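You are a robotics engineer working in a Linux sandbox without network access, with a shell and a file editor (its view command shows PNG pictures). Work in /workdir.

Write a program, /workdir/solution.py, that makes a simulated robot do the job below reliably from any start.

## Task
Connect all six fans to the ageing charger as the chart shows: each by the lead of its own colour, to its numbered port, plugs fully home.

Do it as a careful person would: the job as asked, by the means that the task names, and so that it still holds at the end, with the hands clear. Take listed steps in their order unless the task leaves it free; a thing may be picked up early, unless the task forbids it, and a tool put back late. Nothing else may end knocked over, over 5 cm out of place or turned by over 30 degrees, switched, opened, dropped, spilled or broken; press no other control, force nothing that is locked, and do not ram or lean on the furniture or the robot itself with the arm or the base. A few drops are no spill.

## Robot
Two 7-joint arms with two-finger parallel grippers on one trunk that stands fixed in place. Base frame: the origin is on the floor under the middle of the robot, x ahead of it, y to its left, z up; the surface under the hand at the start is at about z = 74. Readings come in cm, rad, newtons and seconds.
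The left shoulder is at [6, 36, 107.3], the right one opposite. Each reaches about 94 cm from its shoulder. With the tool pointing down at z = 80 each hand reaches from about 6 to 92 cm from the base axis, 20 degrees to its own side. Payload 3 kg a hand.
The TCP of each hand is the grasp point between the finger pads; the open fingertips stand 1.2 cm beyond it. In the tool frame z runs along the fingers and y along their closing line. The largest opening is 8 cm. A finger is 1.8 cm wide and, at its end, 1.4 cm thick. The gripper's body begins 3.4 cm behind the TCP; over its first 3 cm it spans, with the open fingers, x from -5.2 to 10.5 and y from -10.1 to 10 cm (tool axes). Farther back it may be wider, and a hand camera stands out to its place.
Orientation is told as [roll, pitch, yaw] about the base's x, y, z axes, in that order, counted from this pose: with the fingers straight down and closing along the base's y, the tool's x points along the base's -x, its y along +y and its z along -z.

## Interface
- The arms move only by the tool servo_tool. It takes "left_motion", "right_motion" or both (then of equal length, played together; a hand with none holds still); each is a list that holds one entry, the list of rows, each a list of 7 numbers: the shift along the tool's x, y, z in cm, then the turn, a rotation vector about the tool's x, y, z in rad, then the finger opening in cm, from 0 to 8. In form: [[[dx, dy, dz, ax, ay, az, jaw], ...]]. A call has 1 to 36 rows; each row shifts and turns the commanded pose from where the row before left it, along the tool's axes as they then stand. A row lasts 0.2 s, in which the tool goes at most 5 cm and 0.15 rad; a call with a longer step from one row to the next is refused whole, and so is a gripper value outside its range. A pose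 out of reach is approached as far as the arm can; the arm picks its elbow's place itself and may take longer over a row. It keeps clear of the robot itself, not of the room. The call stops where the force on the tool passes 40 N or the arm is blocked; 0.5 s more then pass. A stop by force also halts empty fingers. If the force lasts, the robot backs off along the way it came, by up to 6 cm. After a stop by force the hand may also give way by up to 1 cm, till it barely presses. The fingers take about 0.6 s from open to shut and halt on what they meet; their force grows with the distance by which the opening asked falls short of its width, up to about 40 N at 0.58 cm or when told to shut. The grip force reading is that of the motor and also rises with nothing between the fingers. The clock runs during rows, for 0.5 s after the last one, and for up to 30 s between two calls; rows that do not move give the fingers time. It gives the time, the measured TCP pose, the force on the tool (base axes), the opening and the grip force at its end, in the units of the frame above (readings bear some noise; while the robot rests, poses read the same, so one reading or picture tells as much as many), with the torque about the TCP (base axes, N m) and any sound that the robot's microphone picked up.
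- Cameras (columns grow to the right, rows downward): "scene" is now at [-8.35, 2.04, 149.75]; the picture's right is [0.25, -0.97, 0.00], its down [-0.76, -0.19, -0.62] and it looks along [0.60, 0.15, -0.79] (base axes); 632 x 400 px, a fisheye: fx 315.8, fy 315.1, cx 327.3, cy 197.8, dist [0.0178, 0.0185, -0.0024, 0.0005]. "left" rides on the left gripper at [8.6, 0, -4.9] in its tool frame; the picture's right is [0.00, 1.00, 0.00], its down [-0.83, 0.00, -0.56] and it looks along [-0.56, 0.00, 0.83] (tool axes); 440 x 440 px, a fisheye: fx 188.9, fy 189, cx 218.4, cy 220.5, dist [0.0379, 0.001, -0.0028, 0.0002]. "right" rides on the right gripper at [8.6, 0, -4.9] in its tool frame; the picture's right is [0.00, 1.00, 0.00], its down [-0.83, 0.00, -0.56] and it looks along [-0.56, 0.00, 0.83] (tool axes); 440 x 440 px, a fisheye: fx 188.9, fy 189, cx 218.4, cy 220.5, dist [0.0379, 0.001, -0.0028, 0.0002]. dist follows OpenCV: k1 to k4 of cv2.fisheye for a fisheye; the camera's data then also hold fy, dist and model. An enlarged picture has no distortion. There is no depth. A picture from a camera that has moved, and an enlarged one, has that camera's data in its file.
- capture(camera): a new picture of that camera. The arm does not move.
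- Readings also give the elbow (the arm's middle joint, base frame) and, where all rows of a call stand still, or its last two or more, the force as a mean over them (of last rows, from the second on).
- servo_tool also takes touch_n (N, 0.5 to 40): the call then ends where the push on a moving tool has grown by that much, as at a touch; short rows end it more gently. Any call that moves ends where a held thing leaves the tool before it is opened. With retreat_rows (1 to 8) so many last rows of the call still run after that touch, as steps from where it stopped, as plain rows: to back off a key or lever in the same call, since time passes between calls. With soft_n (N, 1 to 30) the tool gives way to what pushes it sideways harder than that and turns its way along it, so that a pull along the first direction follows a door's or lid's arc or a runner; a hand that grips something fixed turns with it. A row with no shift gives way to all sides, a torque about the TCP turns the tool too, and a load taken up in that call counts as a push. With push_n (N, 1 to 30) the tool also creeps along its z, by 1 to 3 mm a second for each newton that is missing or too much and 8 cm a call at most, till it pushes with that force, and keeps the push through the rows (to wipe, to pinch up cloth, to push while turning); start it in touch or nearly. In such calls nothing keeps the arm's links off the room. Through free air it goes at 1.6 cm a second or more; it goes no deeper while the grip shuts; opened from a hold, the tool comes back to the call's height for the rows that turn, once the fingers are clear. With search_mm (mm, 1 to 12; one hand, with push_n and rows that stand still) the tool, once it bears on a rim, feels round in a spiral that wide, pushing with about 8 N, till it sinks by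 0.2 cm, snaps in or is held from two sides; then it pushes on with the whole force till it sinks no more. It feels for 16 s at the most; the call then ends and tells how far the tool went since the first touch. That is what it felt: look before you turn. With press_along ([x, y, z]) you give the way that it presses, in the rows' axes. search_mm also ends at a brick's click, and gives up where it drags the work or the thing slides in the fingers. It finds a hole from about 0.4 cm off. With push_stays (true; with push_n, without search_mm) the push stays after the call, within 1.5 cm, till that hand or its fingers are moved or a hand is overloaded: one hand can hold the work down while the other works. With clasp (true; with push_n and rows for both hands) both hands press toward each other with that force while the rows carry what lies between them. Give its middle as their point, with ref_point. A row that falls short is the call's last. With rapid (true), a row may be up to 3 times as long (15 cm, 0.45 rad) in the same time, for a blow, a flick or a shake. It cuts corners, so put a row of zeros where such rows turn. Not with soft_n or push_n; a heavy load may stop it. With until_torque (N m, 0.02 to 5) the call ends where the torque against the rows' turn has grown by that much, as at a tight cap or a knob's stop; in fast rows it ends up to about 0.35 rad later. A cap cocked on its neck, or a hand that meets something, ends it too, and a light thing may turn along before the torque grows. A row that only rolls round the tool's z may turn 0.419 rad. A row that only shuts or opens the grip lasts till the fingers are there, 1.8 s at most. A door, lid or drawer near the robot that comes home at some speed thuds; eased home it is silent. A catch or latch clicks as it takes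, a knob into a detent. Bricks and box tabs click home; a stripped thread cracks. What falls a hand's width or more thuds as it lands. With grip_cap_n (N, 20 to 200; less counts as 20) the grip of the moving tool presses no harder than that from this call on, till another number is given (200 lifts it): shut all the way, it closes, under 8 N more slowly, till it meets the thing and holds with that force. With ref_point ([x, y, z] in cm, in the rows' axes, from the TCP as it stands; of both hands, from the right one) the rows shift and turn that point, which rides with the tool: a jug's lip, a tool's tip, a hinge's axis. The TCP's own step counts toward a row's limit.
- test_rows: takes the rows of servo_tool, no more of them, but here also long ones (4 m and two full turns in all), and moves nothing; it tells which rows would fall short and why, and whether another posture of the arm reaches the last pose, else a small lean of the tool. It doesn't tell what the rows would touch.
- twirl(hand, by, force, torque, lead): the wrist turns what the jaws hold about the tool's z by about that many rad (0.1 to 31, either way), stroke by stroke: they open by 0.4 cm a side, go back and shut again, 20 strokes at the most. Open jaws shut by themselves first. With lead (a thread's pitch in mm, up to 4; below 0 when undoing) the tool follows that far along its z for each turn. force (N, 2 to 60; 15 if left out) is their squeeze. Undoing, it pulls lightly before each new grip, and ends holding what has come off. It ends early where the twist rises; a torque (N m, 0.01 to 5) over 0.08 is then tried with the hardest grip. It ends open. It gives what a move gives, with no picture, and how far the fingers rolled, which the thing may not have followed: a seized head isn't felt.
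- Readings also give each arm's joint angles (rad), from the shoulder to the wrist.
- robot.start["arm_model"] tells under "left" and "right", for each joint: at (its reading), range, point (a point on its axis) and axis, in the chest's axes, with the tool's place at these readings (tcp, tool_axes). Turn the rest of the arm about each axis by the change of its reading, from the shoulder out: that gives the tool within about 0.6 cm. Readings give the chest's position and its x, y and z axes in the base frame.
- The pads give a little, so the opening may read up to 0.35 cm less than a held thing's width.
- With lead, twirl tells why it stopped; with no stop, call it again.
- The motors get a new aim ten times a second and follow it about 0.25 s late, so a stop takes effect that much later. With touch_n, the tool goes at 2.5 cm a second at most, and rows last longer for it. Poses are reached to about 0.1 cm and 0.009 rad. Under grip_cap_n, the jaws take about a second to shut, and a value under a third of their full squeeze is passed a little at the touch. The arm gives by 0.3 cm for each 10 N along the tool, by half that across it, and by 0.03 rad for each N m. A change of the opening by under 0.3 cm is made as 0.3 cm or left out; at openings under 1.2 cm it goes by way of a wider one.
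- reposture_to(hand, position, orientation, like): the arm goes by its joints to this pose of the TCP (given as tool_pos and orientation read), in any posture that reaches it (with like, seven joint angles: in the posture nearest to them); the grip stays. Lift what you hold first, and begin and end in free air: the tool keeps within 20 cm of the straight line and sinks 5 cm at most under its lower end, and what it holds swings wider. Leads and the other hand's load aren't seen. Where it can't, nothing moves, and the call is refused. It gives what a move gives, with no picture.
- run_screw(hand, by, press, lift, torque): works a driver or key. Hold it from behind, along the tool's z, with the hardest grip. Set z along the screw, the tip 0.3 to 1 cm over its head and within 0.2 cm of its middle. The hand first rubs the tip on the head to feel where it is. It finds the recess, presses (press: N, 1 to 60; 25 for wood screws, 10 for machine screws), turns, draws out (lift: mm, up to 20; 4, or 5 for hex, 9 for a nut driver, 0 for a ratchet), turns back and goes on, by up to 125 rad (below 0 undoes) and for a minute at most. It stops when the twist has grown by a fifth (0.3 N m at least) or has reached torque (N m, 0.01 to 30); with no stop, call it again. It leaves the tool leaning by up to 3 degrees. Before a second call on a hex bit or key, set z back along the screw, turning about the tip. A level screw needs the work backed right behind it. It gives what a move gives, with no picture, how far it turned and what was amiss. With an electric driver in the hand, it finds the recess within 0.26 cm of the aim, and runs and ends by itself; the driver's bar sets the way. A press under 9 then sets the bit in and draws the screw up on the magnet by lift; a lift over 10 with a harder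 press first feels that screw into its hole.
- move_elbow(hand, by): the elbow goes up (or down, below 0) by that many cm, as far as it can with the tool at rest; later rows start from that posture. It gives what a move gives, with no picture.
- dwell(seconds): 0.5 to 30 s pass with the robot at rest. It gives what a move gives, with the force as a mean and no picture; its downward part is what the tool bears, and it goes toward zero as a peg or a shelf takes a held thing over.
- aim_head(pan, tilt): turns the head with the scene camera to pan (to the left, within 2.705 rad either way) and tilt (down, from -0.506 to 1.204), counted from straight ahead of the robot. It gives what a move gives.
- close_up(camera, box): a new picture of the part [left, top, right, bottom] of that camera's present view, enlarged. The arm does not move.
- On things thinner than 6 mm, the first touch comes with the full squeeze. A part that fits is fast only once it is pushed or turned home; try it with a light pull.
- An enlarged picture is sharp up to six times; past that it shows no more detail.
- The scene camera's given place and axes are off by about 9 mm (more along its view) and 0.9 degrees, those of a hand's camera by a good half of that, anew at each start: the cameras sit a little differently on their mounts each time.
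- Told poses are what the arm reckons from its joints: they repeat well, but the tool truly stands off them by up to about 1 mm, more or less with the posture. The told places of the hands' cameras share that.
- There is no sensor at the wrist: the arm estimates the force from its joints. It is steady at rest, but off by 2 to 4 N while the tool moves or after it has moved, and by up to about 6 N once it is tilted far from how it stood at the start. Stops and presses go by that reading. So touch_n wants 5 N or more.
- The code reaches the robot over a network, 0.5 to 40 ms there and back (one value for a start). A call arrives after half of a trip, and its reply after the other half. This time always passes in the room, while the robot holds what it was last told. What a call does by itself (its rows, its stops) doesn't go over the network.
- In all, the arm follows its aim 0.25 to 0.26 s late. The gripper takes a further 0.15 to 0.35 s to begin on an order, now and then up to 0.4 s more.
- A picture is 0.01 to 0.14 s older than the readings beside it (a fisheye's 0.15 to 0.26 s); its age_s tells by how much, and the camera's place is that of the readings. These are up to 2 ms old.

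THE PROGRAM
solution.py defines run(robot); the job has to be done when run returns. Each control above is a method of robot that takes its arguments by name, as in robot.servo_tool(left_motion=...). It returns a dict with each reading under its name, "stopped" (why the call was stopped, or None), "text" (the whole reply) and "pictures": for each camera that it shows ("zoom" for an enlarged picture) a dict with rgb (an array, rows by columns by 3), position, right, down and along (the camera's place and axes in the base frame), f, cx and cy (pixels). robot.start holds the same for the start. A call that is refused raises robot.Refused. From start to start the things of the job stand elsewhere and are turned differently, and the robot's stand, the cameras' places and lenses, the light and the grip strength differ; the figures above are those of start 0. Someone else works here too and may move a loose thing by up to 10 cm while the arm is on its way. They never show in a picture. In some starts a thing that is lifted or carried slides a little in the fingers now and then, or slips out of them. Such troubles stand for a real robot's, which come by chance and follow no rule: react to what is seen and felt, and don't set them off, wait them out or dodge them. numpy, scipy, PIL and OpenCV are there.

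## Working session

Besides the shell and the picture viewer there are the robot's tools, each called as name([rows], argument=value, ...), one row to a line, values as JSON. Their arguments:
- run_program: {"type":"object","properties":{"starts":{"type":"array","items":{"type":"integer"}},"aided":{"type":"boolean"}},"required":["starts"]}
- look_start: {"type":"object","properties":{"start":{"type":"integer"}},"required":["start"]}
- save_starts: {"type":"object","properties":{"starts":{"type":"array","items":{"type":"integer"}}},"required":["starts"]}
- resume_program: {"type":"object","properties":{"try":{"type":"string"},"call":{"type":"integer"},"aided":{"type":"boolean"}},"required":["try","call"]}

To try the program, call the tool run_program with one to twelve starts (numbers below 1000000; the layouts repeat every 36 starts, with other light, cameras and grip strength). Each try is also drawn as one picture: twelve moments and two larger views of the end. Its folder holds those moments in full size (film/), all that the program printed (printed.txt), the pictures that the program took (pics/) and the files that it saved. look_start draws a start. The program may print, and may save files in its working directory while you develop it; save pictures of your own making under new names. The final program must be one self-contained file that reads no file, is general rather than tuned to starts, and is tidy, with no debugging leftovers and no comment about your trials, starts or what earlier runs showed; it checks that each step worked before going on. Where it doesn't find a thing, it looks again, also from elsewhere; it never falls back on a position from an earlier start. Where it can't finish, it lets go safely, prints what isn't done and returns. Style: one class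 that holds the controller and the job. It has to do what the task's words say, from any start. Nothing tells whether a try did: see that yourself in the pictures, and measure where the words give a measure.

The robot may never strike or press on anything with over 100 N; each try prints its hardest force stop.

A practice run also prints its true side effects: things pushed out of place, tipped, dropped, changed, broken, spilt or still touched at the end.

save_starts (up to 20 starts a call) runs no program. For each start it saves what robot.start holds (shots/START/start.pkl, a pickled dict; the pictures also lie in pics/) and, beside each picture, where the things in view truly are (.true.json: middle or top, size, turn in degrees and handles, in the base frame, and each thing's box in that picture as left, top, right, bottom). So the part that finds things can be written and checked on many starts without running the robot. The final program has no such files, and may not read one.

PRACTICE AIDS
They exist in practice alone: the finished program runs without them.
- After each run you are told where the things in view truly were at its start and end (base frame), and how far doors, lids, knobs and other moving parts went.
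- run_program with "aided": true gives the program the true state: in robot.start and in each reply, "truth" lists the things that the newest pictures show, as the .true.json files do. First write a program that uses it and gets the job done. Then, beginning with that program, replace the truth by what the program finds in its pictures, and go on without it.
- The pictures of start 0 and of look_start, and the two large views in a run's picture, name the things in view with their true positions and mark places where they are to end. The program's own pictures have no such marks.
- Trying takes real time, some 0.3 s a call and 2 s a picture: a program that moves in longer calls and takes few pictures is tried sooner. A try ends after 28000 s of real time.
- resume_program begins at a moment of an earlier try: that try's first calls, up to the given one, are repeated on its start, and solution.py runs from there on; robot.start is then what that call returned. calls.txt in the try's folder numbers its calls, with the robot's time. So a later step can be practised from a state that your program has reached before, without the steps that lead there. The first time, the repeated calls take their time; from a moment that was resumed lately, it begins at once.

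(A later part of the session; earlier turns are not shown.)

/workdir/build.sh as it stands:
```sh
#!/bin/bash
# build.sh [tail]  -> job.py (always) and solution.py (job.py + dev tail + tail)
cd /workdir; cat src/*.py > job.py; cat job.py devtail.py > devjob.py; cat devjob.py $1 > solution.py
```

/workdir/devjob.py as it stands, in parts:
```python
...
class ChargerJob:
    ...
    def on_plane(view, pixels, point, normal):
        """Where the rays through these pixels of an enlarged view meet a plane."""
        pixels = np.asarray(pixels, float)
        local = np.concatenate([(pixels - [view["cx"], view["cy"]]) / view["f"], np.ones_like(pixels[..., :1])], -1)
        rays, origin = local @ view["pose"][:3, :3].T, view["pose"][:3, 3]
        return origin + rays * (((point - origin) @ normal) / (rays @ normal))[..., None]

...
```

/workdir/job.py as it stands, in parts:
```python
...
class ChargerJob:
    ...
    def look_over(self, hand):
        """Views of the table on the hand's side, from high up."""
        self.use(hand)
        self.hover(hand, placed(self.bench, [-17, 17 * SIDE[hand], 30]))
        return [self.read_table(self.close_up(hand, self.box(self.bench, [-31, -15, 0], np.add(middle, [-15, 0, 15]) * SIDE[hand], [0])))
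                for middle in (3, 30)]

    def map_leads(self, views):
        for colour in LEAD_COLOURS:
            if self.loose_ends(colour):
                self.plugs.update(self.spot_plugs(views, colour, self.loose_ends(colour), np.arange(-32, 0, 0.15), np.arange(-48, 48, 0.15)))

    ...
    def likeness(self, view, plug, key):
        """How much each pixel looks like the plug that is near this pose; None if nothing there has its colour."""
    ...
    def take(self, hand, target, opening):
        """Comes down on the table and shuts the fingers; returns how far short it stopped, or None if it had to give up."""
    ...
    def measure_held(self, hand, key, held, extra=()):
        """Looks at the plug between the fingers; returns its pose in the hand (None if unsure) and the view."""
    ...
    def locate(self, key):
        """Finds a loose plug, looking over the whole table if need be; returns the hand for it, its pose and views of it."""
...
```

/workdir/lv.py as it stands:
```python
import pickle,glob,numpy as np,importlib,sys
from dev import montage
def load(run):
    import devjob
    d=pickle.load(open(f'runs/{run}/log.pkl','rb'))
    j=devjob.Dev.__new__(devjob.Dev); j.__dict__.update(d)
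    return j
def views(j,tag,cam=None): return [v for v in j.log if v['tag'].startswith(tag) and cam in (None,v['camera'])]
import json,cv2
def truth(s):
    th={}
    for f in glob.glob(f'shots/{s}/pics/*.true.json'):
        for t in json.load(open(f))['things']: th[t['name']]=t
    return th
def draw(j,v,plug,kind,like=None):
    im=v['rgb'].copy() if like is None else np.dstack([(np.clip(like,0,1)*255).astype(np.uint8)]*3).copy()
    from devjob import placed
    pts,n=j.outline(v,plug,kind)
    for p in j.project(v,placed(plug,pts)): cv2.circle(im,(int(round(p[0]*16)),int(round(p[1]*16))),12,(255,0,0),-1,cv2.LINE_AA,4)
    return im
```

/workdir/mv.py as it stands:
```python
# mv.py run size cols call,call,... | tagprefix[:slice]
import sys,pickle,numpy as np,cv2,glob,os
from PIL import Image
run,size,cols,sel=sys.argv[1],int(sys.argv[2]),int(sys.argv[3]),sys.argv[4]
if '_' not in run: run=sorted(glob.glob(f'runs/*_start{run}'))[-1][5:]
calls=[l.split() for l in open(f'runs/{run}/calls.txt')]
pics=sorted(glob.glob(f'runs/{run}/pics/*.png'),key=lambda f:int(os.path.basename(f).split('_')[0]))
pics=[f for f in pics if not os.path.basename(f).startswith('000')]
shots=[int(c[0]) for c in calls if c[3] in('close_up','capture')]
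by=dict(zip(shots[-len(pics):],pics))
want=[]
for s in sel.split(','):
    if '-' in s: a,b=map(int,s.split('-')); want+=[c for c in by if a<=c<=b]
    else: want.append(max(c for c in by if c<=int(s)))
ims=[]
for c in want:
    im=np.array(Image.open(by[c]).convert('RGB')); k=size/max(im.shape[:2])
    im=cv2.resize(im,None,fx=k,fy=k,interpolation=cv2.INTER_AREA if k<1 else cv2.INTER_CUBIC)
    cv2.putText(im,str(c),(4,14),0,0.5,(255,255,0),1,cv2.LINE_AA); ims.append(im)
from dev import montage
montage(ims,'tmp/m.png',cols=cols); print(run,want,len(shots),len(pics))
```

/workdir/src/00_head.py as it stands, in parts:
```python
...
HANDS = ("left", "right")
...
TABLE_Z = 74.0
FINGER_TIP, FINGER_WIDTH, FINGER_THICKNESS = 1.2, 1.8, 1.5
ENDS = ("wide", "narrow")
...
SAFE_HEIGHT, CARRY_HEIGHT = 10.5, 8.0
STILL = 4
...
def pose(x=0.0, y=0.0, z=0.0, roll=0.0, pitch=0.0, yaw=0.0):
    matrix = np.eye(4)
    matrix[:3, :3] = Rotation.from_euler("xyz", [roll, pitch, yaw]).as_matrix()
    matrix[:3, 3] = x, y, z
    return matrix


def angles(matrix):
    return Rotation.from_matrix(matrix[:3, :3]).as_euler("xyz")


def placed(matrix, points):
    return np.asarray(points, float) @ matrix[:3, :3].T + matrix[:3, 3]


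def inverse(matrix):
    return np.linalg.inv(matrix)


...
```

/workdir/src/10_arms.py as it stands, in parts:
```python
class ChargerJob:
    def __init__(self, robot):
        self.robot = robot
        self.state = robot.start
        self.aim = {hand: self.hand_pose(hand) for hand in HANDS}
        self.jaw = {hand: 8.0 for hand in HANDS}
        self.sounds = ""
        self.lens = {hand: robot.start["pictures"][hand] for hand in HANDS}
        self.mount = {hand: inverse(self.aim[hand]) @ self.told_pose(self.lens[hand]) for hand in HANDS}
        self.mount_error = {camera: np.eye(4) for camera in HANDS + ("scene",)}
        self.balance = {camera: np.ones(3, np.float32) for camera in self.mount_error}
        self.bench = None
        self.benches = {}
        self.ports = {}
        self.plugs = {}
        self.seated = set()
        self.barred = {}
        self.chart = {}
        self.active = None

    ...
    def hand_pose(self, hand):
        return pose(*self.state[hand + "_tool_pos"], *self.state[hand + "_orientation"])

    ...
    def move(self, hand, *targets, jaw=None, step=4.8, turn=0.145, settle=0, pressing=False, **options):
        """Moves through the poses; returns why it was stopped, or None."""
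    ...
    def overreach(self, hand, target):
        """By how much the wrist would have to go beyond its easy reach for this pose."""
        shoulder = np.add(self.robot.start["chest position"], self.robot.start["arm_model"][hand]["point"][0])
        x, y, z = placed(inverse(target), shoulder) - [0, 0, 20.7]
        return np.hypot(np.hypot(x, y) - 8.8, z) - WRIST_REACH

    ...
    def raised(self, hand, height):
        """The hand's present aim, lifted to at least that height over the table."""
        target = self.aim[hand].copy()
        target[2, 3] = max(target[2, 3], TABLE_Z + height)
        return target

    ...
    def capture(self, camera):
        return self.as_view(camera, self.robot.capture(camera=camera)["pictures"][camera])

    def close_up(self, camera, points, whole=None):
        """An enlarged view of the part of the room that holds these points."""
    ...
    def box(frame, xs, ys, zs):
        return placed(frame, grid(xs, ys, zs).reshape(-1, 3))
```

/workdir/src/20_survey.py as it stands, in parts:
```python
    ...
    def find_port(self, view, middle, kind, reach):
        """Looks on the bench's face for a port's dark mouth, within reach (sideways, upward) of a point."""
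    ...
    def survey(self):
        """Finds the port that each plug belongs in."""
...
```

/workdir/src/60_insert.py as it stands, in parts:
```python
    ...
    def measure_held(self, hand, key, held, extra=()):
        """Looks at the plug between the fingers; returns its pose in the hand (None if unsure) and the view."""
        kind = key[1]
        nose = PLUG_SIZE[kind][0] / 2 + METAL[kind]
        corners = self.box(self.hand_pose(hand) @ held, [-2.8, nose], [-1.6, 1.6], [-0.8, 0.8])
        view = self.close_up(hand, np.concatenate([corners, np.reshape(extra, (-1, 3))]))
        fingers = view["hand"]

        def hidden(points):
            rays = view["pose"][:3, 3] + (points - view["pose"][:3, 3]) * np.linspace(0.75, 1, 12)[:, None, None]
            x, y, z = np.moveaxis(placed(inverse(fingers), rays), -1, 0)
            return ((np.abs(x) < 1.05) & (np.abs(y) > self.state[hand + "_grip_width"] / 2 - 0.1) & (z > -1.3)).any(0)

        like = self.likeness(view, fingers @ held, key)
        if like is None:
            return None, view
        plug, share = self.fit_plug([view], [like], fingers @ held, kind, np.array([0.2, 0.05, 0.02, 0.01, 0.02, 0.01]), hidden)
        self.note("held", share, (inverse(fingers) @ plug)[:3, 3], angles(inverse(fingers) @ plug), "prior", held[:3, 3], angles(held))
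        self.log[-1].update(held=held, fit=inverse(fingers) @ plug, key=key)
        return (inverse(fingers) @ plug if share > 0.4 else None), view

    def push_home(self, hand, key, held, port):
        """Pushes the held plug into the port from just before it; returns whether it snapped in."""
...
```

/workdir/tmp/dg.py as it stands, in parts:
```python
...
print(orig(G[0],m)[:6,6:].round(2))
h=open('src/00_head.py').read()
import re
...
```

View /workdir/tmp/m.png

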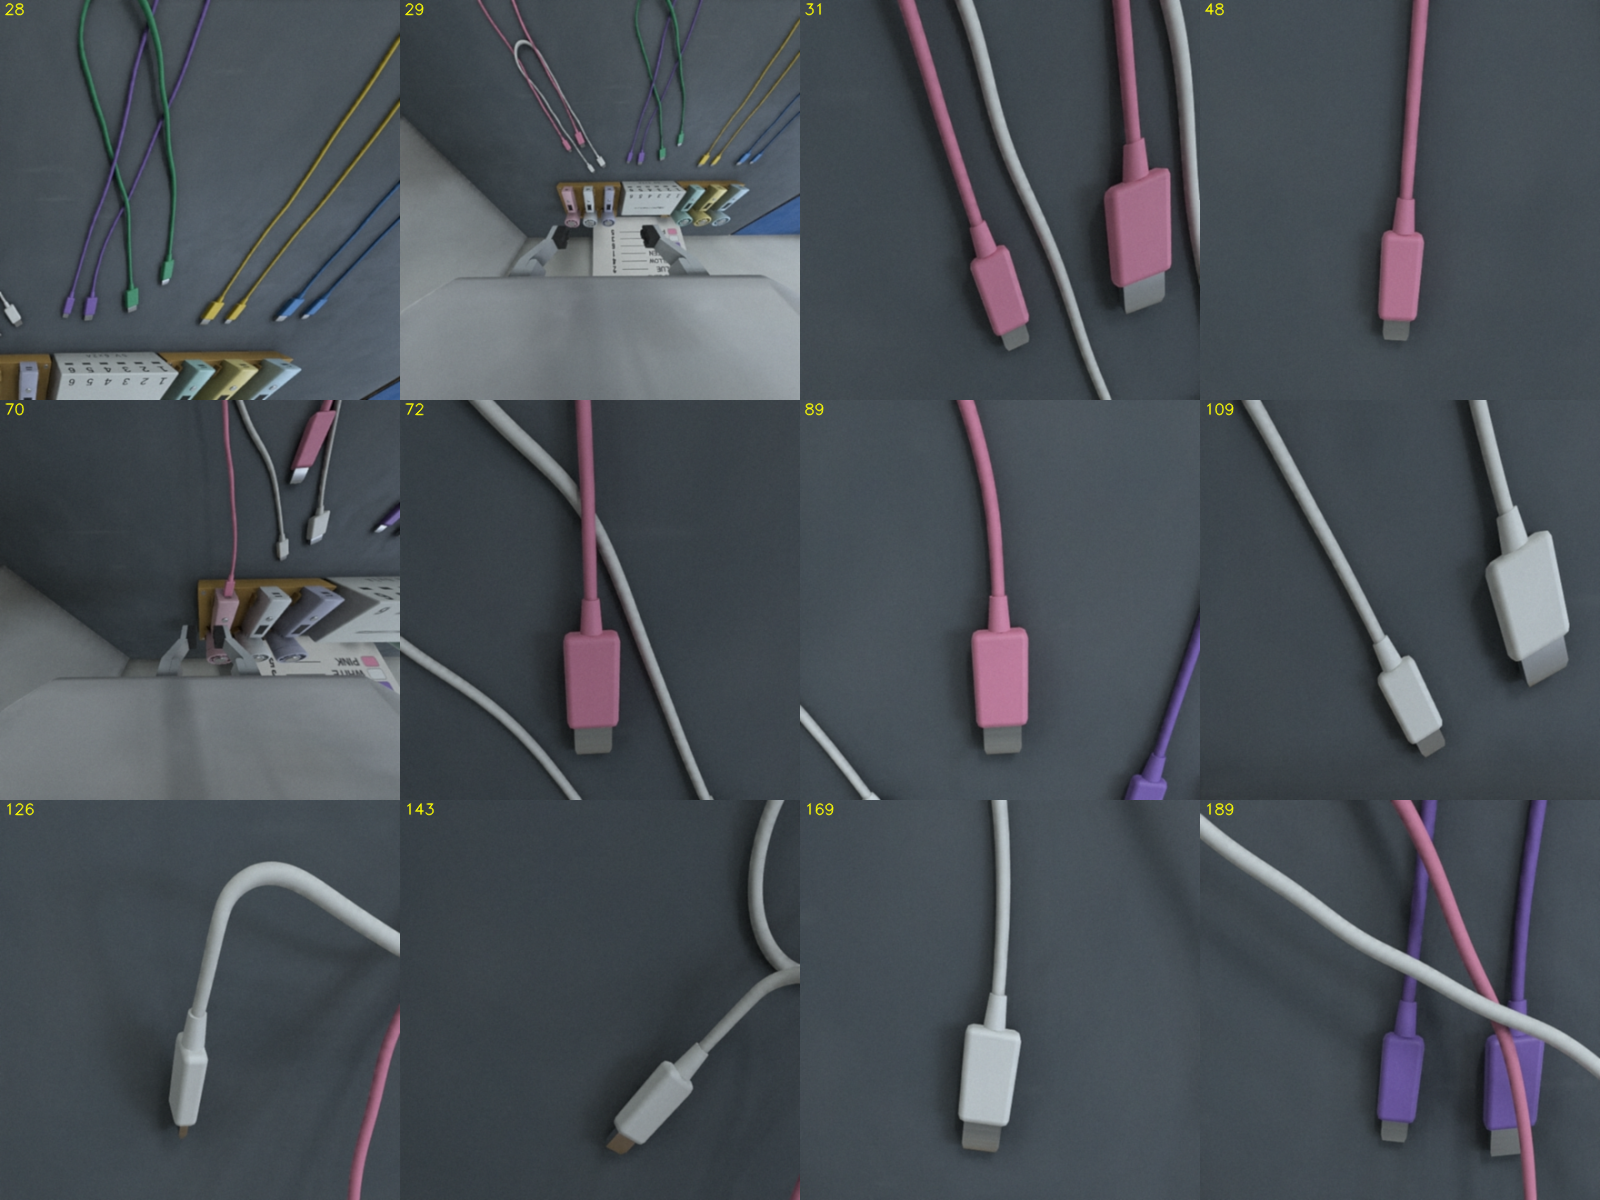

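```bash
cd /workdir && python3 mv.py 018_start0 400 4 230,232,234,236,247,251,264,332,337,342,352,400 && cp tmp/m.png tmp/m1.png && python3 mv.py 018_start8 400 4 91,93,95,108,164,166,168,181,183,252,254,256
```

```text
018_start0 [230, 232, 234, 236, 247, 251, 264, 332, 337, 342, 352, 400] 138 138
018_start8 [91, 93, 95, 108, 164, 166, 168, 181, 183, 252, 254, 256] 133 133
```

View /workdir/tmp/m1.png

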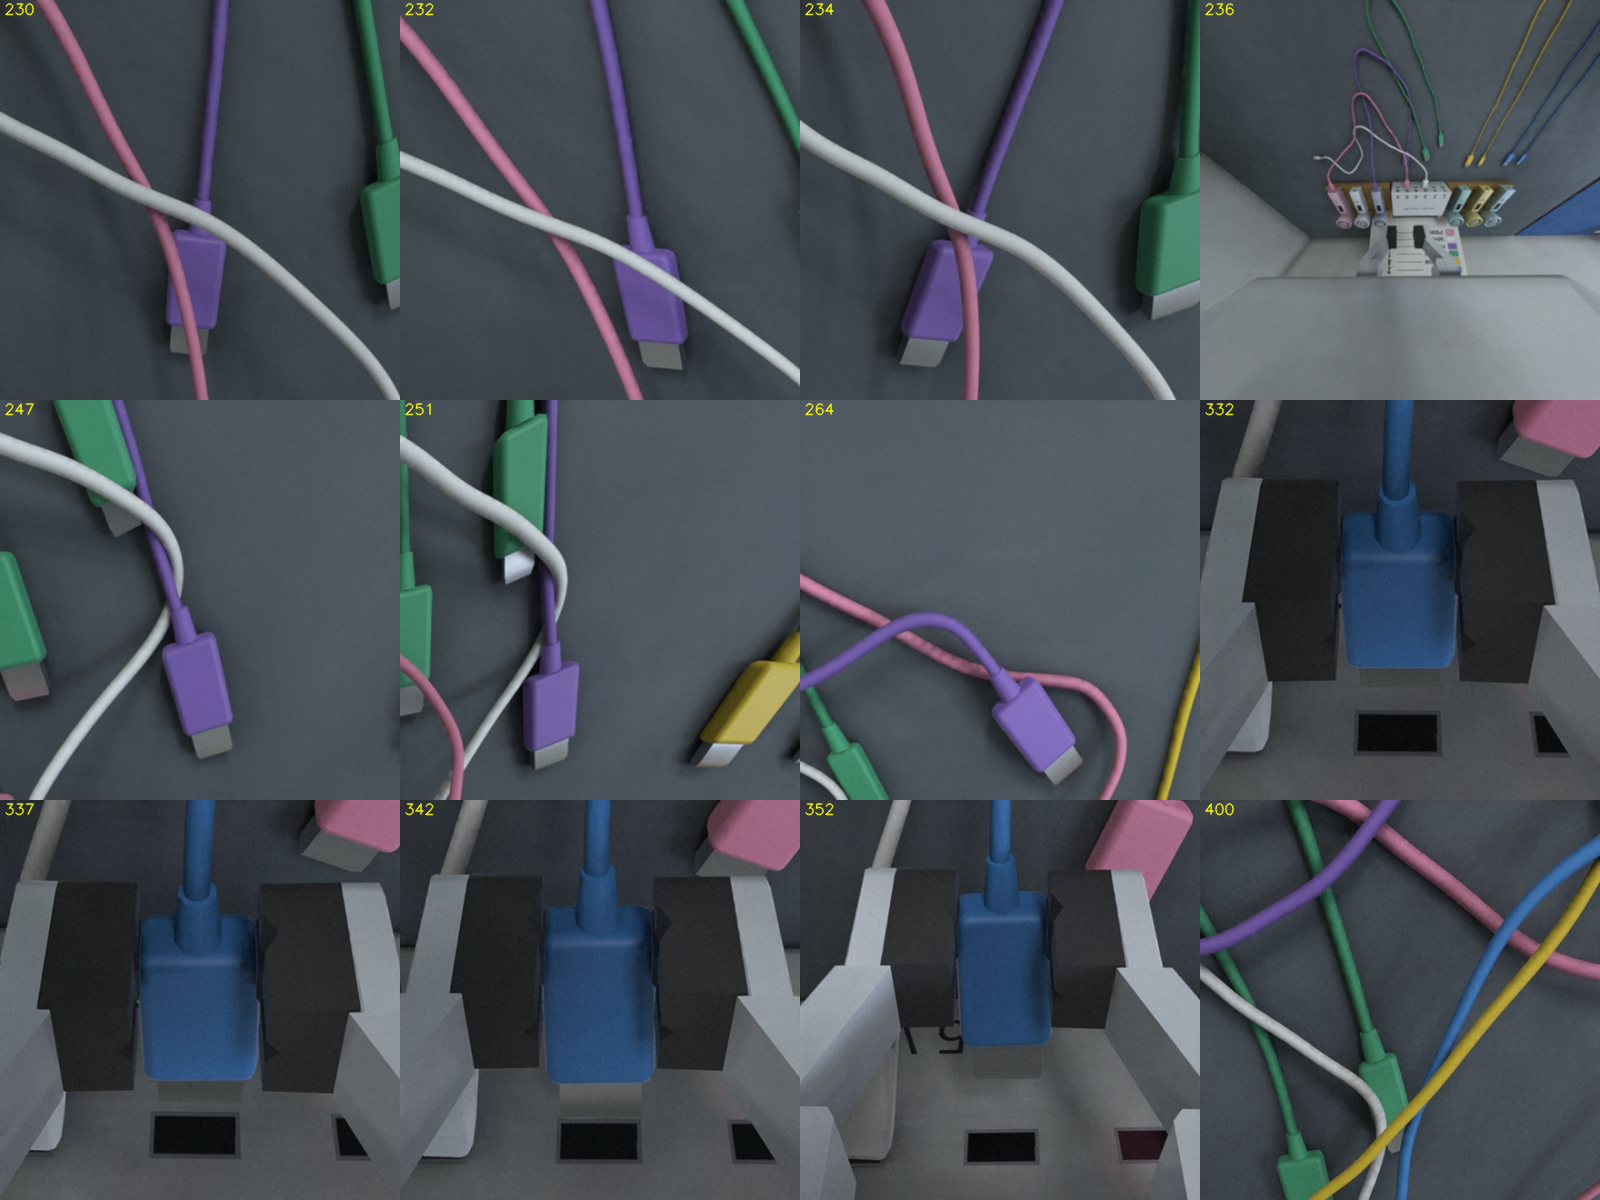

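View /workdir/tmp/m.png

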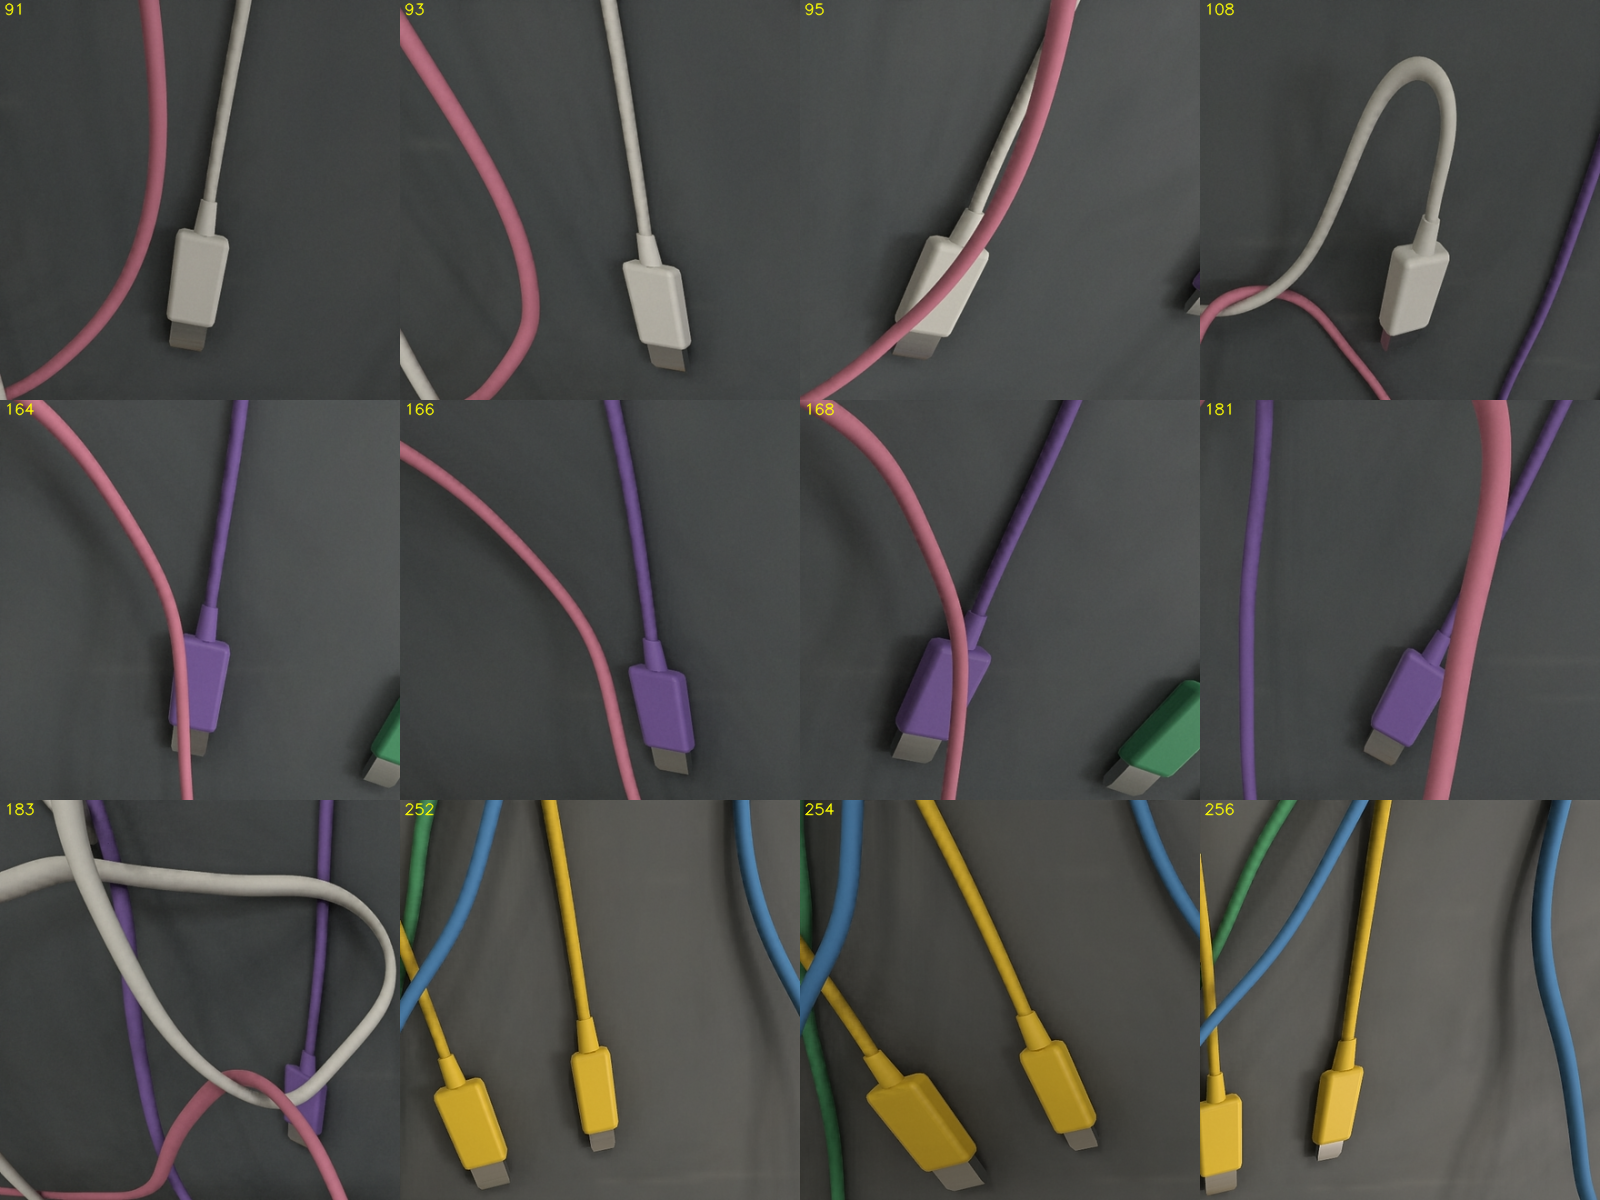

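```bash
cd /workdir && python3 - <<'EOF'
import re
s=open('src/10_arms.py').read()
s=s.replace('''        self.sounds = ""
        self.lens''','''        self.sounds = ""
        self.shoulders = {hand: np.add(robot.start["chest position"], robot.start["arm_model"][hand]["point"][0]) for hand in HANDS}
        self.lens''')
s=s.replace('''        shoulder = np.add(self.robot.start["chest position"], self.robot.start["arm_model"][hand]["point"][0])
        x, y, z = placed(inverse(target), shoulder)''','''        x, y, z = placed(inverse(target), self.shoulders[hand])''')
open('src/10_arms.py','w').write(s)
EOF
cat > devtail.py <<'EOF'


import pickle, time, zlib, base64, copy
np.set_printoptions(precision=3, suppress=True, linewidth=200)


class Dev(ChargerJob):
    def __init__(self, robot):
        super().__init__(robot)
        self.calls = 0
        self.begin(robot)

    def begin(self, robot):
        self.robot, self.state = robot, robot.start
        self.log, self.snaps, self.tag = [], {}, ""
        self.out = open("notes.txt", "w")

    @classmethod
    def resumed(cls, robot, blob):
        job = cls.__new__(cls)
        job.__dict__.update(pickle.loads(zlib.decompress(base64.b64decode(blob))))
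        job.begin(robot)
        return job

    def snap(self):
        data = {k: v for k, v in self.__dict__.items() if k not in ("robot", "note", "out", "log", "snaps", "state")}
        data["lens"] = {h: dict(l, rgb=np.zeros_like(l["rgb"])) for h, l in self.lens.items()}
        self.snaps[self.calls] = base64.b64encode(zlib.compress(pickle.dumps(data))).decode()

    def call(self, control, **arguments):
        self.calls += 1
        stopped = super().call(control, **arguments)
        if self.state.get("heard") and "snap" not in str(self.state["heard"]):
            self.note("heard", self.state["heard"])
        if stopped:
            self.note("stopped", stopped[:18], "LIMIT" if "limit" in stopped else "touch" if "as much" in stopped else stopped[18:150], arguments.get("touch_n"))
        return stopped

    def note(self, *items):
        self.out.write(" ".join(map(str, [f"{self.state['t']:.0f} #{self.calls}", *[round(float(i), 3) if isinstance(i, (float, np.floating)) else i for i in items]])) + '\n')
        self.out.flush()

    def as_view(self, camera, picture):
        view = super().as_view(camera, picture)
        self.calls += 1
        self.log.append(dict(view, tag=self.tag, bench=self.bench, t=self.state["t"], call=self.calls, width=self.state.get(camera + "_grip_width")))
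        return view

    def dump(self):
        data = {k: v for k, v in self.__dict__.items() if k not in ("robot", "note", "out")}
        pickle.dump(data, open("log.pkl", "wb"))
EOF
cat > mkres.py <<'EOF'
# mkres.py run call tail : build a resume program
import sys,pickle,subprocess,glob
run,call,tail=sys.argv[1],int(sys.argv[2]),sys.argv[3]
d=pickle.load(open(f'runs/{run}/log.pkl','rb'))
print(sorted(d['snaps']))
open('tmp/tail.py','w').write(f'\nBLOB = "{d["snaps"][call]}"\n'+open(tail).read())
subprocess.run(['./build.sh','tmp/tail.py'])
EOF
cat > t4.py <<'EOF'


def run(robot):
    job = Dev(robot)
    try:
        job.note(job.survey())
        job.map_leads(job.look_over("right"))
        job.map_leads(job.look_over("left"))
        job.snap()
        key = ("green", "wide")
        hand, plug, views = job.locate(key)
        job.snap()
        target = pose(*placed(plug, [-2.35, 0, 0])[:2], TABLE_Z + 1.3, yaw=angles(plug)[2])
        job.take(hand, target, 2.0)
        job.snap()
        lying = inverse(job.hand_pose(hand)) @ plug
        held = pose(lying[0, 3], 0, lying[2, 3], pitch=angles(lying)[1])
        job.move(hand, job.aim[hand] @ pose(-0.5, 0, 1.5), step=1.5, settle=STILL)
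        job.measure_held(hand, key, held)
        job.move(hand, job.raised(hand, 8), step=3, settle=STILL)
        job.measure_held(hand, key, held)
        job.snap()
    finally:
        job.dump()
EOF
./build.sh t4.py
```

```text
(no output)
```

run_program(starts=[0])

```text
start 0: the program ran to its end; ended at 66 s after 47 calls; force stops 0; side effects: ageing green lead a is still touched; ageing green lead is still touched; picture: runs/019_start0/film.png
truly, at the start (base frame, cm): blue charge lead middle [46.4, 25.7, 74.2]; blue wide plug middle [60.2, 24.0, 74.4], turned -89.0 degrees; blue narrow plug middle [60.1, 28.0, 74.4], turned -89.0 degrees; yellow charge lead middle [46.9, 14.4, 74.2]; yellow wide plug middle [60.6, 11.9, 74.4], turned -92.0 degrees; yellow narrow plug middle [60.7, 15.9, 74.4], turned -92.0 degrees; green charge lead middle [44.9, -6.9, 74.3]; green wide plug middle [58.5, -1.9, 74.4], turned -66.0 degrees; green narrow plug middle [54.9, 1.6, 74.4], turned -70.0 degrees; purple charge lead middle [45.9, -8.0, 74.3]; purple wide plug middle [59.6, -7.9, 74.4], turned -85.0 degrees; purple narrow plug middle [59.4, -11.3, 74.4], turned -97.0 degrees; white charge lead middle [49.9, -28.9, 74.2]; white wide plug middle [60.7, -20.1, 74.4], turned -57.0 degrees; white narrow plug middle [62.8, -23.5, 74.4], turned -57.0 degrees; pink charge lead middle [42.7, -33.2, 74.4]
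truly, at the end (base frame, cm): blue charge lead middle [46.4, 25.7, 74.2]; blue wide plug middle [60.2, 24.0, 74.4], turned -89.0 degrees; blue narrow plug middle [60.1, 28.0, 74.4], turned -89.0 degrees; yellow charge lead middle [46.9, 14.4, 74.2]; yellow wide plug middle [60.6, 11.9, 74.4], turned -92.0 degrees; yellow narrow plug middle [60.7, 15.9, 74.4], turned -92.0 degrees; green charge lead middle [45.1, -6.8, 75.6]; green wide plug middle [58.0, -2.1, 81.1], turned -65.0 degrees; green narrow plug middle [54.9, 1.6, 74.4], turned -70.0 degrees; purple charge lead middle [45.9, -8.0, 74.5]; purple wide plug middle [59.6, -7.9, 74.4], turned -85.0 degrees; purple narrow plug middle [59.4, -11.3, 74.4], turned -97.0 degrees; white charge lead middle [49.9, -28.9, 74.2]; white wide plug middle [60.7, -20.1, 74.4], turned -57.0 degrees; white narrow plug middle [62.8, -23.5, 74.4], turned -57.0 degrees; pink charge lead middle [42.7, -33.2, 74.4]
```

```bash
cd /workdir && tail -n 6 runs/019_start0/notes.txt; python3 mv.py 019_start0 440 4 32,45,47
```

```text
 [145. 113. 113.]] {'blue': 2, 'yellow': 4, 'green': 1, 'purple': 6, 'white': 3, 'pink': 5}
37 #26 True
57 #39 inspect ('green', 'wide') left 0.971 [-9.507  1.114  0.428] [-0.061  0.008  0.411]
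63 #43 take [ 0.015 -0.097 -0.01 ] 0.4 39.9
65 #45 held 1.0 [ 2.386  0.    -0.858] [-0.     0.005  0.   ] prior [ 2.337  0.    -0.859] [0.    0.006 0.   ]
66 #47 held 1.0 [ 2.385 -0.    -0.858] [ 0.     0.005 -0.   ] prior [ 2.337  0.    -0.859] [0.    0.006 0.   ]
019_start0 [32, 45, 47] 21 21
```

View /workdir/tmp/m.png

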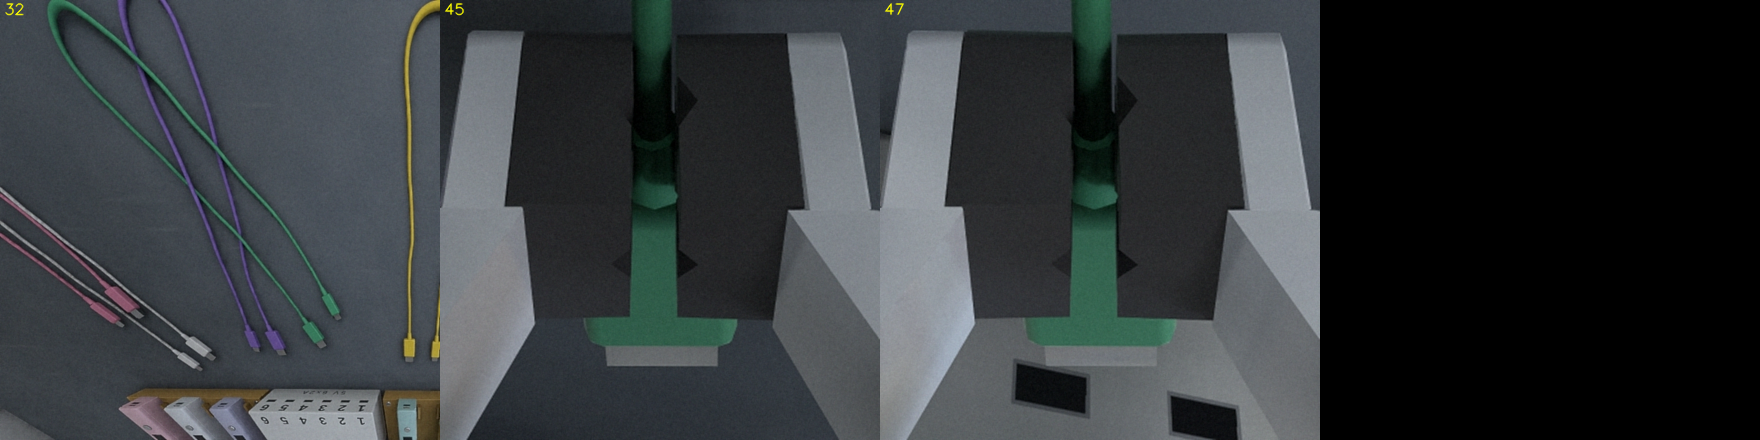

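```bash
cd /workdir && cat > tmp/g1.py <<'EOF'
from lv import *
from devjob import *
j=load('019_start0')
v=[v for v in j.log if v['call']==45][0]
H=v['hand']; print(v['rgb'].shape, v['f'])
k=v['rgb'].shape[0]/440
cam=inverse(H)@v['pose']; print(cam[:3,3])
def onx(u,w,x):
    p=j.on_plane(v,np.array([u,w])*k,placed(H,[x,0,0]),H[:3,0]); return placed(inverse(H),p)
for n,(u,w,x) in dict(tip_rear_in=(193,35,-0.9),tip_rear_out=(84,33,-0.9),tip_rear_outer=(30,31,-0.9),top_rear_in=(191,207,-0.9),top_rear_out=(65,206,-0.9),top_front_in=(191,318,0.9),top_front_out=(95,318,0.9),top_front_inR=(238,318,0.9),top_front_outR=(333,318,0.9),tipR=(237,35,-0.9),tipRo=(347,33,-0.9),tipRoo=(398,33,-0.9)).items(): print(n,onx(u,w,x))
EOF
PYTHONPATH=$PYTHONPATH:. python3 tmp/g1.py; head -c 900 shots/0/pics/000_scene.true.json
```

```text
(440, 440, 3) 1156.1
[-9.53  -0.106  5.279]
tip_rear_in [-0.9   -0.237 -0.995]
tip_rear_out [-0.9   -1.185 -1.006]
tip_rear_outer [-0.9   -1.657 -1.022]
top_rear_in [-0.9   -0.228  0.524]
top_rear_out [-0.9   -1.185  0.525]
top_front_in [ 0.9   -0.236  0.492]
top_front_out [ 0.9   -1.051  0.499]
top_front_inR [0.9   0.163 0.488]
top_front_outR [0.9   0.97  0.481]
tipR [-0.9    0.145 -0.998]
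tipRo [-0.9    1.102 -1.027]
tipRoo [-0.9    1.546 -1.031]
{"time_s": 0.0, "things": [{"name": "blue charge lead", "centre": [46.4, 25.7, 74.2], "corners": [[58.2, 24.0, 74.4], [58.3, 28.0, 74.4], [35.7, 27.0, 74.2], [35.8, 24.1, 74.2]], "top_z": 74.4, "box": [281, 167, 313, 229]}, {"name": "blue wide plug", "centre": [60.2, 24.0, 74.4], "size": [1.6, 0.8, 4.3], "yaw": -89.0, "tilt": 90, "foot_top_z": [74.0, 74.8]}, {"name": "blue narrow plug", "centre": [60.1, 28.0, 74.4], "size": [1.2, 0.7, 3.8], "yaw": -89.0, "tilt": 90, "foot_top_z": [74.0, 74.7]}, {"name": "yellow charge lead", "centre": [46.9, 14.4, 74.2], "corners": [[58.9, 16.0, 74.4], [36.5, 16.3, 74.2], [36.5, 13.2, 74.2], [58.5, 12.0, 74.4]], "top_z": 74.4, "box": [319, 173, 350, 234]}, {"name": "yellow wide plug", "centre": [60.6, 11.9, 74.4], "size": [1.6, 0.8, 4.3], "yaw": -92.0, "tilt": 90, "foot_top_z": [74.0, 74.8]}, {"name": "yellow narrow plug", "centre": [60.7, 15.9, 74.4], "
```

```bash
cd /workdir && python3 - <<'EOF'
s=open('src/60_insert.py').read()
old=s[s.index("            rays = view[\"pose\"]"):s.index("        like = self.likeness(view, fingers @ held, key)")]
new='''            rays = view["pose"][:3, 3] + (points - view["pose"][:3, 3]) * np.linspace(0.6, 1, 60)[:, None, None]
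            x, y, z = np.moveaxis(placed(inverse(fingers), rays), -1, 0)
            beside = np.abs(y) - self.state[hand + "_grip_width"] / 2
            return ((np.abs(x) < 1.0) & (z > -1.3) & (beside > np.where(z < PAD_TOP, -0.1, 0.7))).any(0)

'''
s=s.replace(old,new)
s=s.replace("np.array([0.2, 0.05, 0.02, 0.01, 0.02, 0.01])","np.array([0.15, 0.05, 0.05, 0.01, 0.015, 0.02])")
open('src/60_insert.py','w').write(s)
s=open('src/00_head.py').read()
s=s.replace("FINGER_TIP, FINGER_WIDTH, FINGER_THICKNESS = 1.2, 1.8, 1.5","FINGER_TIP, FINGER_WIDTH, FINGER_THICKNESS, PAD_TOP = 1.2, 1.8, 1.5, 0.6")
open('src/00_head.py','w').write(s)
EOF
cat > t5.py <<'EOF'


def run(robot):
    job = Dev.resumed(robot, BLOB)
    try:
        hand, key = "left", ("green", "wide")
        held = pose(2.385, 0, -0.858)
        port = job.bench @ job.ports[key]
        standoff = pose(x=-2.1 - 0.9 - 1.3)
        target = port @ standoff @ inverse(held)
        job.move(hand, pose(z=TABLE_Z + CARRY_HEIGHT - target[2, 3]) @ target, step=3)
        for dy, dz in ((0, 0.08), (0.15, 0.08), (-0.15, 0.08), (0, 0.25), (0, -0.08), (0.28, 0.08), (0, 0.4), (0, -0.2), (0, 0.08)):
            job.move(hand, port @ standoff @ inverse(held), step=1.5, settle=STILL)
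            measured, view = job.measure_held(hand, key, held, job.box(port, [0], [-1, 1], [-0.8, 0.8]))
            held = measured if measured is not None else held
            mouth = job.find_port(view, port[:3, 3], "wide", (0.35, 0.3))
            job.note("== offset", dy, dz, "mouth", None if mouth is None else mouth - port[:3, 3], job.state["left_grip_width"])
            seen = port.copy()
            if mouth is not None:
                seen[:3, 3] = mouth
            if job.push_home(hand, key, held, seen @ pose(y=dy, z=dz)):
                view = job.close_up(hand, job.box(port, [0, -5], [-2, 2], [-1, 1]))
                job.note([t for t in job.robot.capture(camera=hand).get("truth", {}).get("things", []) if t["name"] == "green wide plug"] if False else "")
                job.move(hand, pose(x=-2.5) @ job.aim[hand], step=0.6, pressing=True)
    finally:
        job.dump()
EOF
python3 mkres.py 019_start0 47 t5.py
```

```text
[33, 39, 43, 47]
```

resume_program(try="runs/019_start0", call=47)

```text
start 0: the program ran to its end; ended at 137 s after 46 calls; force stops 2, the hardest at 40 N; side effects: ageing green lead a is still touched; ageing green lead is still touched; picture: runs/020_start0/film.png
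truly, at the start (base frame, cm): blue charge lead middle [46.4, 25.7, 74.2]; blue wide plug middle [60.2, 24.0, 74.4], turned -89.0 degrees; blue narrow plug middle [60.1, 28.0, 74.4], turned -89.0 degrees; yellow charge lead middle [46.9, 14.4, 74.2]; yellow wide plug middle [60.6, 11.9, 74.4], turned -92.0 degrees; yellow narrow plug middle [60.7, 15.9, 74.4], turned -92.0 degrees; green charge lead middle [44.9, -6.9, 74.3]; green wide plug middle [58.5, -1.9, 74.4], turned -66.0 degrees; green narrow plug middle [54.9, 1.6, 74.4], turned -70.0 degrees; purple charge lead middle [45.9, -8.0, 74.3]; purple wide plug middle [59.6, -7.9, 74.4], turned -85.0 degrees; purple narrow plug middle [59.4, -11.3, 74.4], turned -97.0 degrees; white charge lead middle [49.9, -28.9, 74.2]; white wide plug middle [60.7, -20.1, 74.4], turned -57.0 degrees; white narrow plug middle [62.8, -23.5, 74.4], turned -57.0 degrees; pink charge lead middle [42.7, -33.2, 74.4]
truly, at the end (base frame, cm): blue charge lead middle [46.4, 25.7, 74.2]; blue wide plug middle [60.2, 24.0, 74.4], turned -89.0 degrees; blue narrow plug middle [60.1, 28.0, 74.4], turned -89.0 degrees; yellow charge lead middle [46.9, 14.4, 74.2]; yellow wide plug middle [60.6, 11.9, 74.4], turned -92.0 degrees; yellow narrow plug middle [60.7, 15.9, 74.4], turned -92.0 degrees; green charge lead middle [49.3, -1.3, 74.8]; green wide plug middle [63.6, 4.5, 78.0], turned -91.0 degrees; green narrow plug middle [55.5, 2.7, 74.4], turned -102.0 degrees; purple charge lead middle [46.0, -7.9, 74.3]; purple wide plug middle [59.7, -7.9, 74.4], turned -87.0 degrees; purple narrow plug middle [59.5, -11.3, 74.4], turned -99.0 degrees; white charge lead middle [49.9, -28.9, 74.2]; white wide plug middle [60.7, -20.1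, 74.4], turned -57.0 degrees; white narrow plug middle [62.8, -23.5, 74.4], turned -57.0 degrees; pink charge lead middle [42.7, -33.2, 74.4]
```

```bash
cd /workdir && cut -c1-170 runs/020_start0/notes.txt
```

```text
70 #50 held 0.826 [ 2.746  0.351 -0.845] [ 0.006 -0.005 -0.408] prior [ 2.385  0.    -0.858] [0. 0. 0.]
70 #50 == offset 0 0.08 mouth [-0.    0.03  0.01] 0.35
75 #52 push [0.092 0.075] [-0.522 -0.329 -0.45 ] [ 0.006  0.016 -0.004] [-23.7  -6.8  -1. ]  
78 #55 held 0.885 [ 2.784  0.276 -0.852] [ 0.005 -0.012 -0.282] prior [ 2.746  0.351 -0.845] [ 0.006 -0.005 -0.408]
78 #55 == offset 0.15 0.08 mouth None 0.38
83 #57 push [0.033 0.067] [-0.472 -0.604 -0.444] [ 0.006  0.017 -0.001] [-25.4  -6.1  -0.2]  
86 #60 held 0.808 [ 2.821  0.309 -0.846] [ 0.003 -0.059 -0.275] prior [ 2.784  0.276 -0.852] [ 0.005 -0.012 -0.282]
86 #60 == offset -0.15 0.08 mouth [-0.    0.01  0.01] 0.38
91 #62 stopped stopped in row 15  touch 27
91 #62 push [0.089 0.132] [-0.35  -0.315 -0.329] [ 0.006  0.017 -0.004] [-2.7  0.5  0.3]  stopped in row 15 (left hand):
94 #65 held 1.0 [ 2.861  0.166 -0.732] [-0.019 -0.057  0.056] prior [ 2.821  0.309 -0.846] [ 0.003 -0.059 -0.275]
94 #65 == offset 0 0.25 mouth [-0.    0.02 -0.01] 0.33
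99 #67 stopped stopped in row 14  touch 27
99 #67 push [-0.014  0.033] [-0.53  -0.067 -0.604] [0.008 0.022 0.   ] [-2.4  0.  -0.7]  stopped in row 14 (left hand):
101 #70 held 1.0 [ 3.043  0.137 -0.32 ] [-0.063 -0.062  0.058] prior [ 2.861  0.166 -0.732] [-0.019 -0.057  0.056]
101 #70 == offset 0 -0.08 mouth [-0.    0.01 -0.02] 0.35
106 #72 push [0.026 0.059] [-0.096  0.007 -0.658] [0.001 0.017 0.001] [-19.5   2.1  -3.5]  
109 #75 held 1.0 [ 2.785  0.105 -0.07 ] [-0.074 -0.382  0.084] prior [ 3.043  0.137 -0.32 ] [-0.063 -0.062  0.058]
109 #75 == offset 0.28 0.08 mouth None 0.35
114 #77 stopped stopped in row 13  touch 27
114 #77 push [0.036 0.047] [-0.409 -0.086 -0.386] [-0.002  0.007  0.001] [-2.6  0.7 -0.6]  stopped in row 13 (left hand):
117 #80 held 1.0 [2.728 0.111 0.057] [-0.098 -0.38   0.089] prior [ 2.785  0.105 -0.07 ] [-0.074 -0.382  0.084]
117 #80 == offset 0 0.4 mouth [-0.    0.04 -0.03] 0.35
122 #82 stopped stopped in row 15  touch 27
122 #82 push [-0.044 -0.144] [-0.218 -0.186 -0.526] [-0.001  0.     0.004] [-3.   0.9  1.1]  stopped in row 15 (left hand):
124 #85 held 1.0 [2.496 0.15  0.382] [-0.101 -0.378  0.09 ] prior [2.728 0.111 0.057] [-0.098 -0.38   0.089]
124 #85 == offset 0 -0.2 mouth [-0.    0.06 -0.01] 0.38
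126 #86 stopped stopped in row 4 ( LIMIT None
128 #87 stopped stopped in row 10  touch 27
128 #87 push [ 0.026 -0.439] [-0.95  -0.245 -0.087] [-0.011 -0.043 -0.006] [0.5 0.6 0.4]  stopped in row 10 (left hand):
132 #90 held 1.0 [2.468 0.114 0.379] [-0.099 -0.375  0.082] prior [2.496 0.15  0.382] [-0.101 -0.378  0.09 ]
132 #90 == offset 0 0.08 mouth None 0.35
134 #91 stopped stopped in row 5 ( LIMIT None
136 #92 stopped stopped in row 9 ( touch 27
136 #92 push [0.193 0.308] [-2.516 -0.416 -1.16 ] [ 0.001 -0.008  0.015] [-2.6  0.  -1.9]  stopped in row 9 (left hand): 
```

```bash
cd /workdir && python3 mv.py 020_start0 400 4 0-200
```

```text
020_start0 [47, 50, 55, 60, 65, 70, 75, 80, 85, 90] 30 10
```

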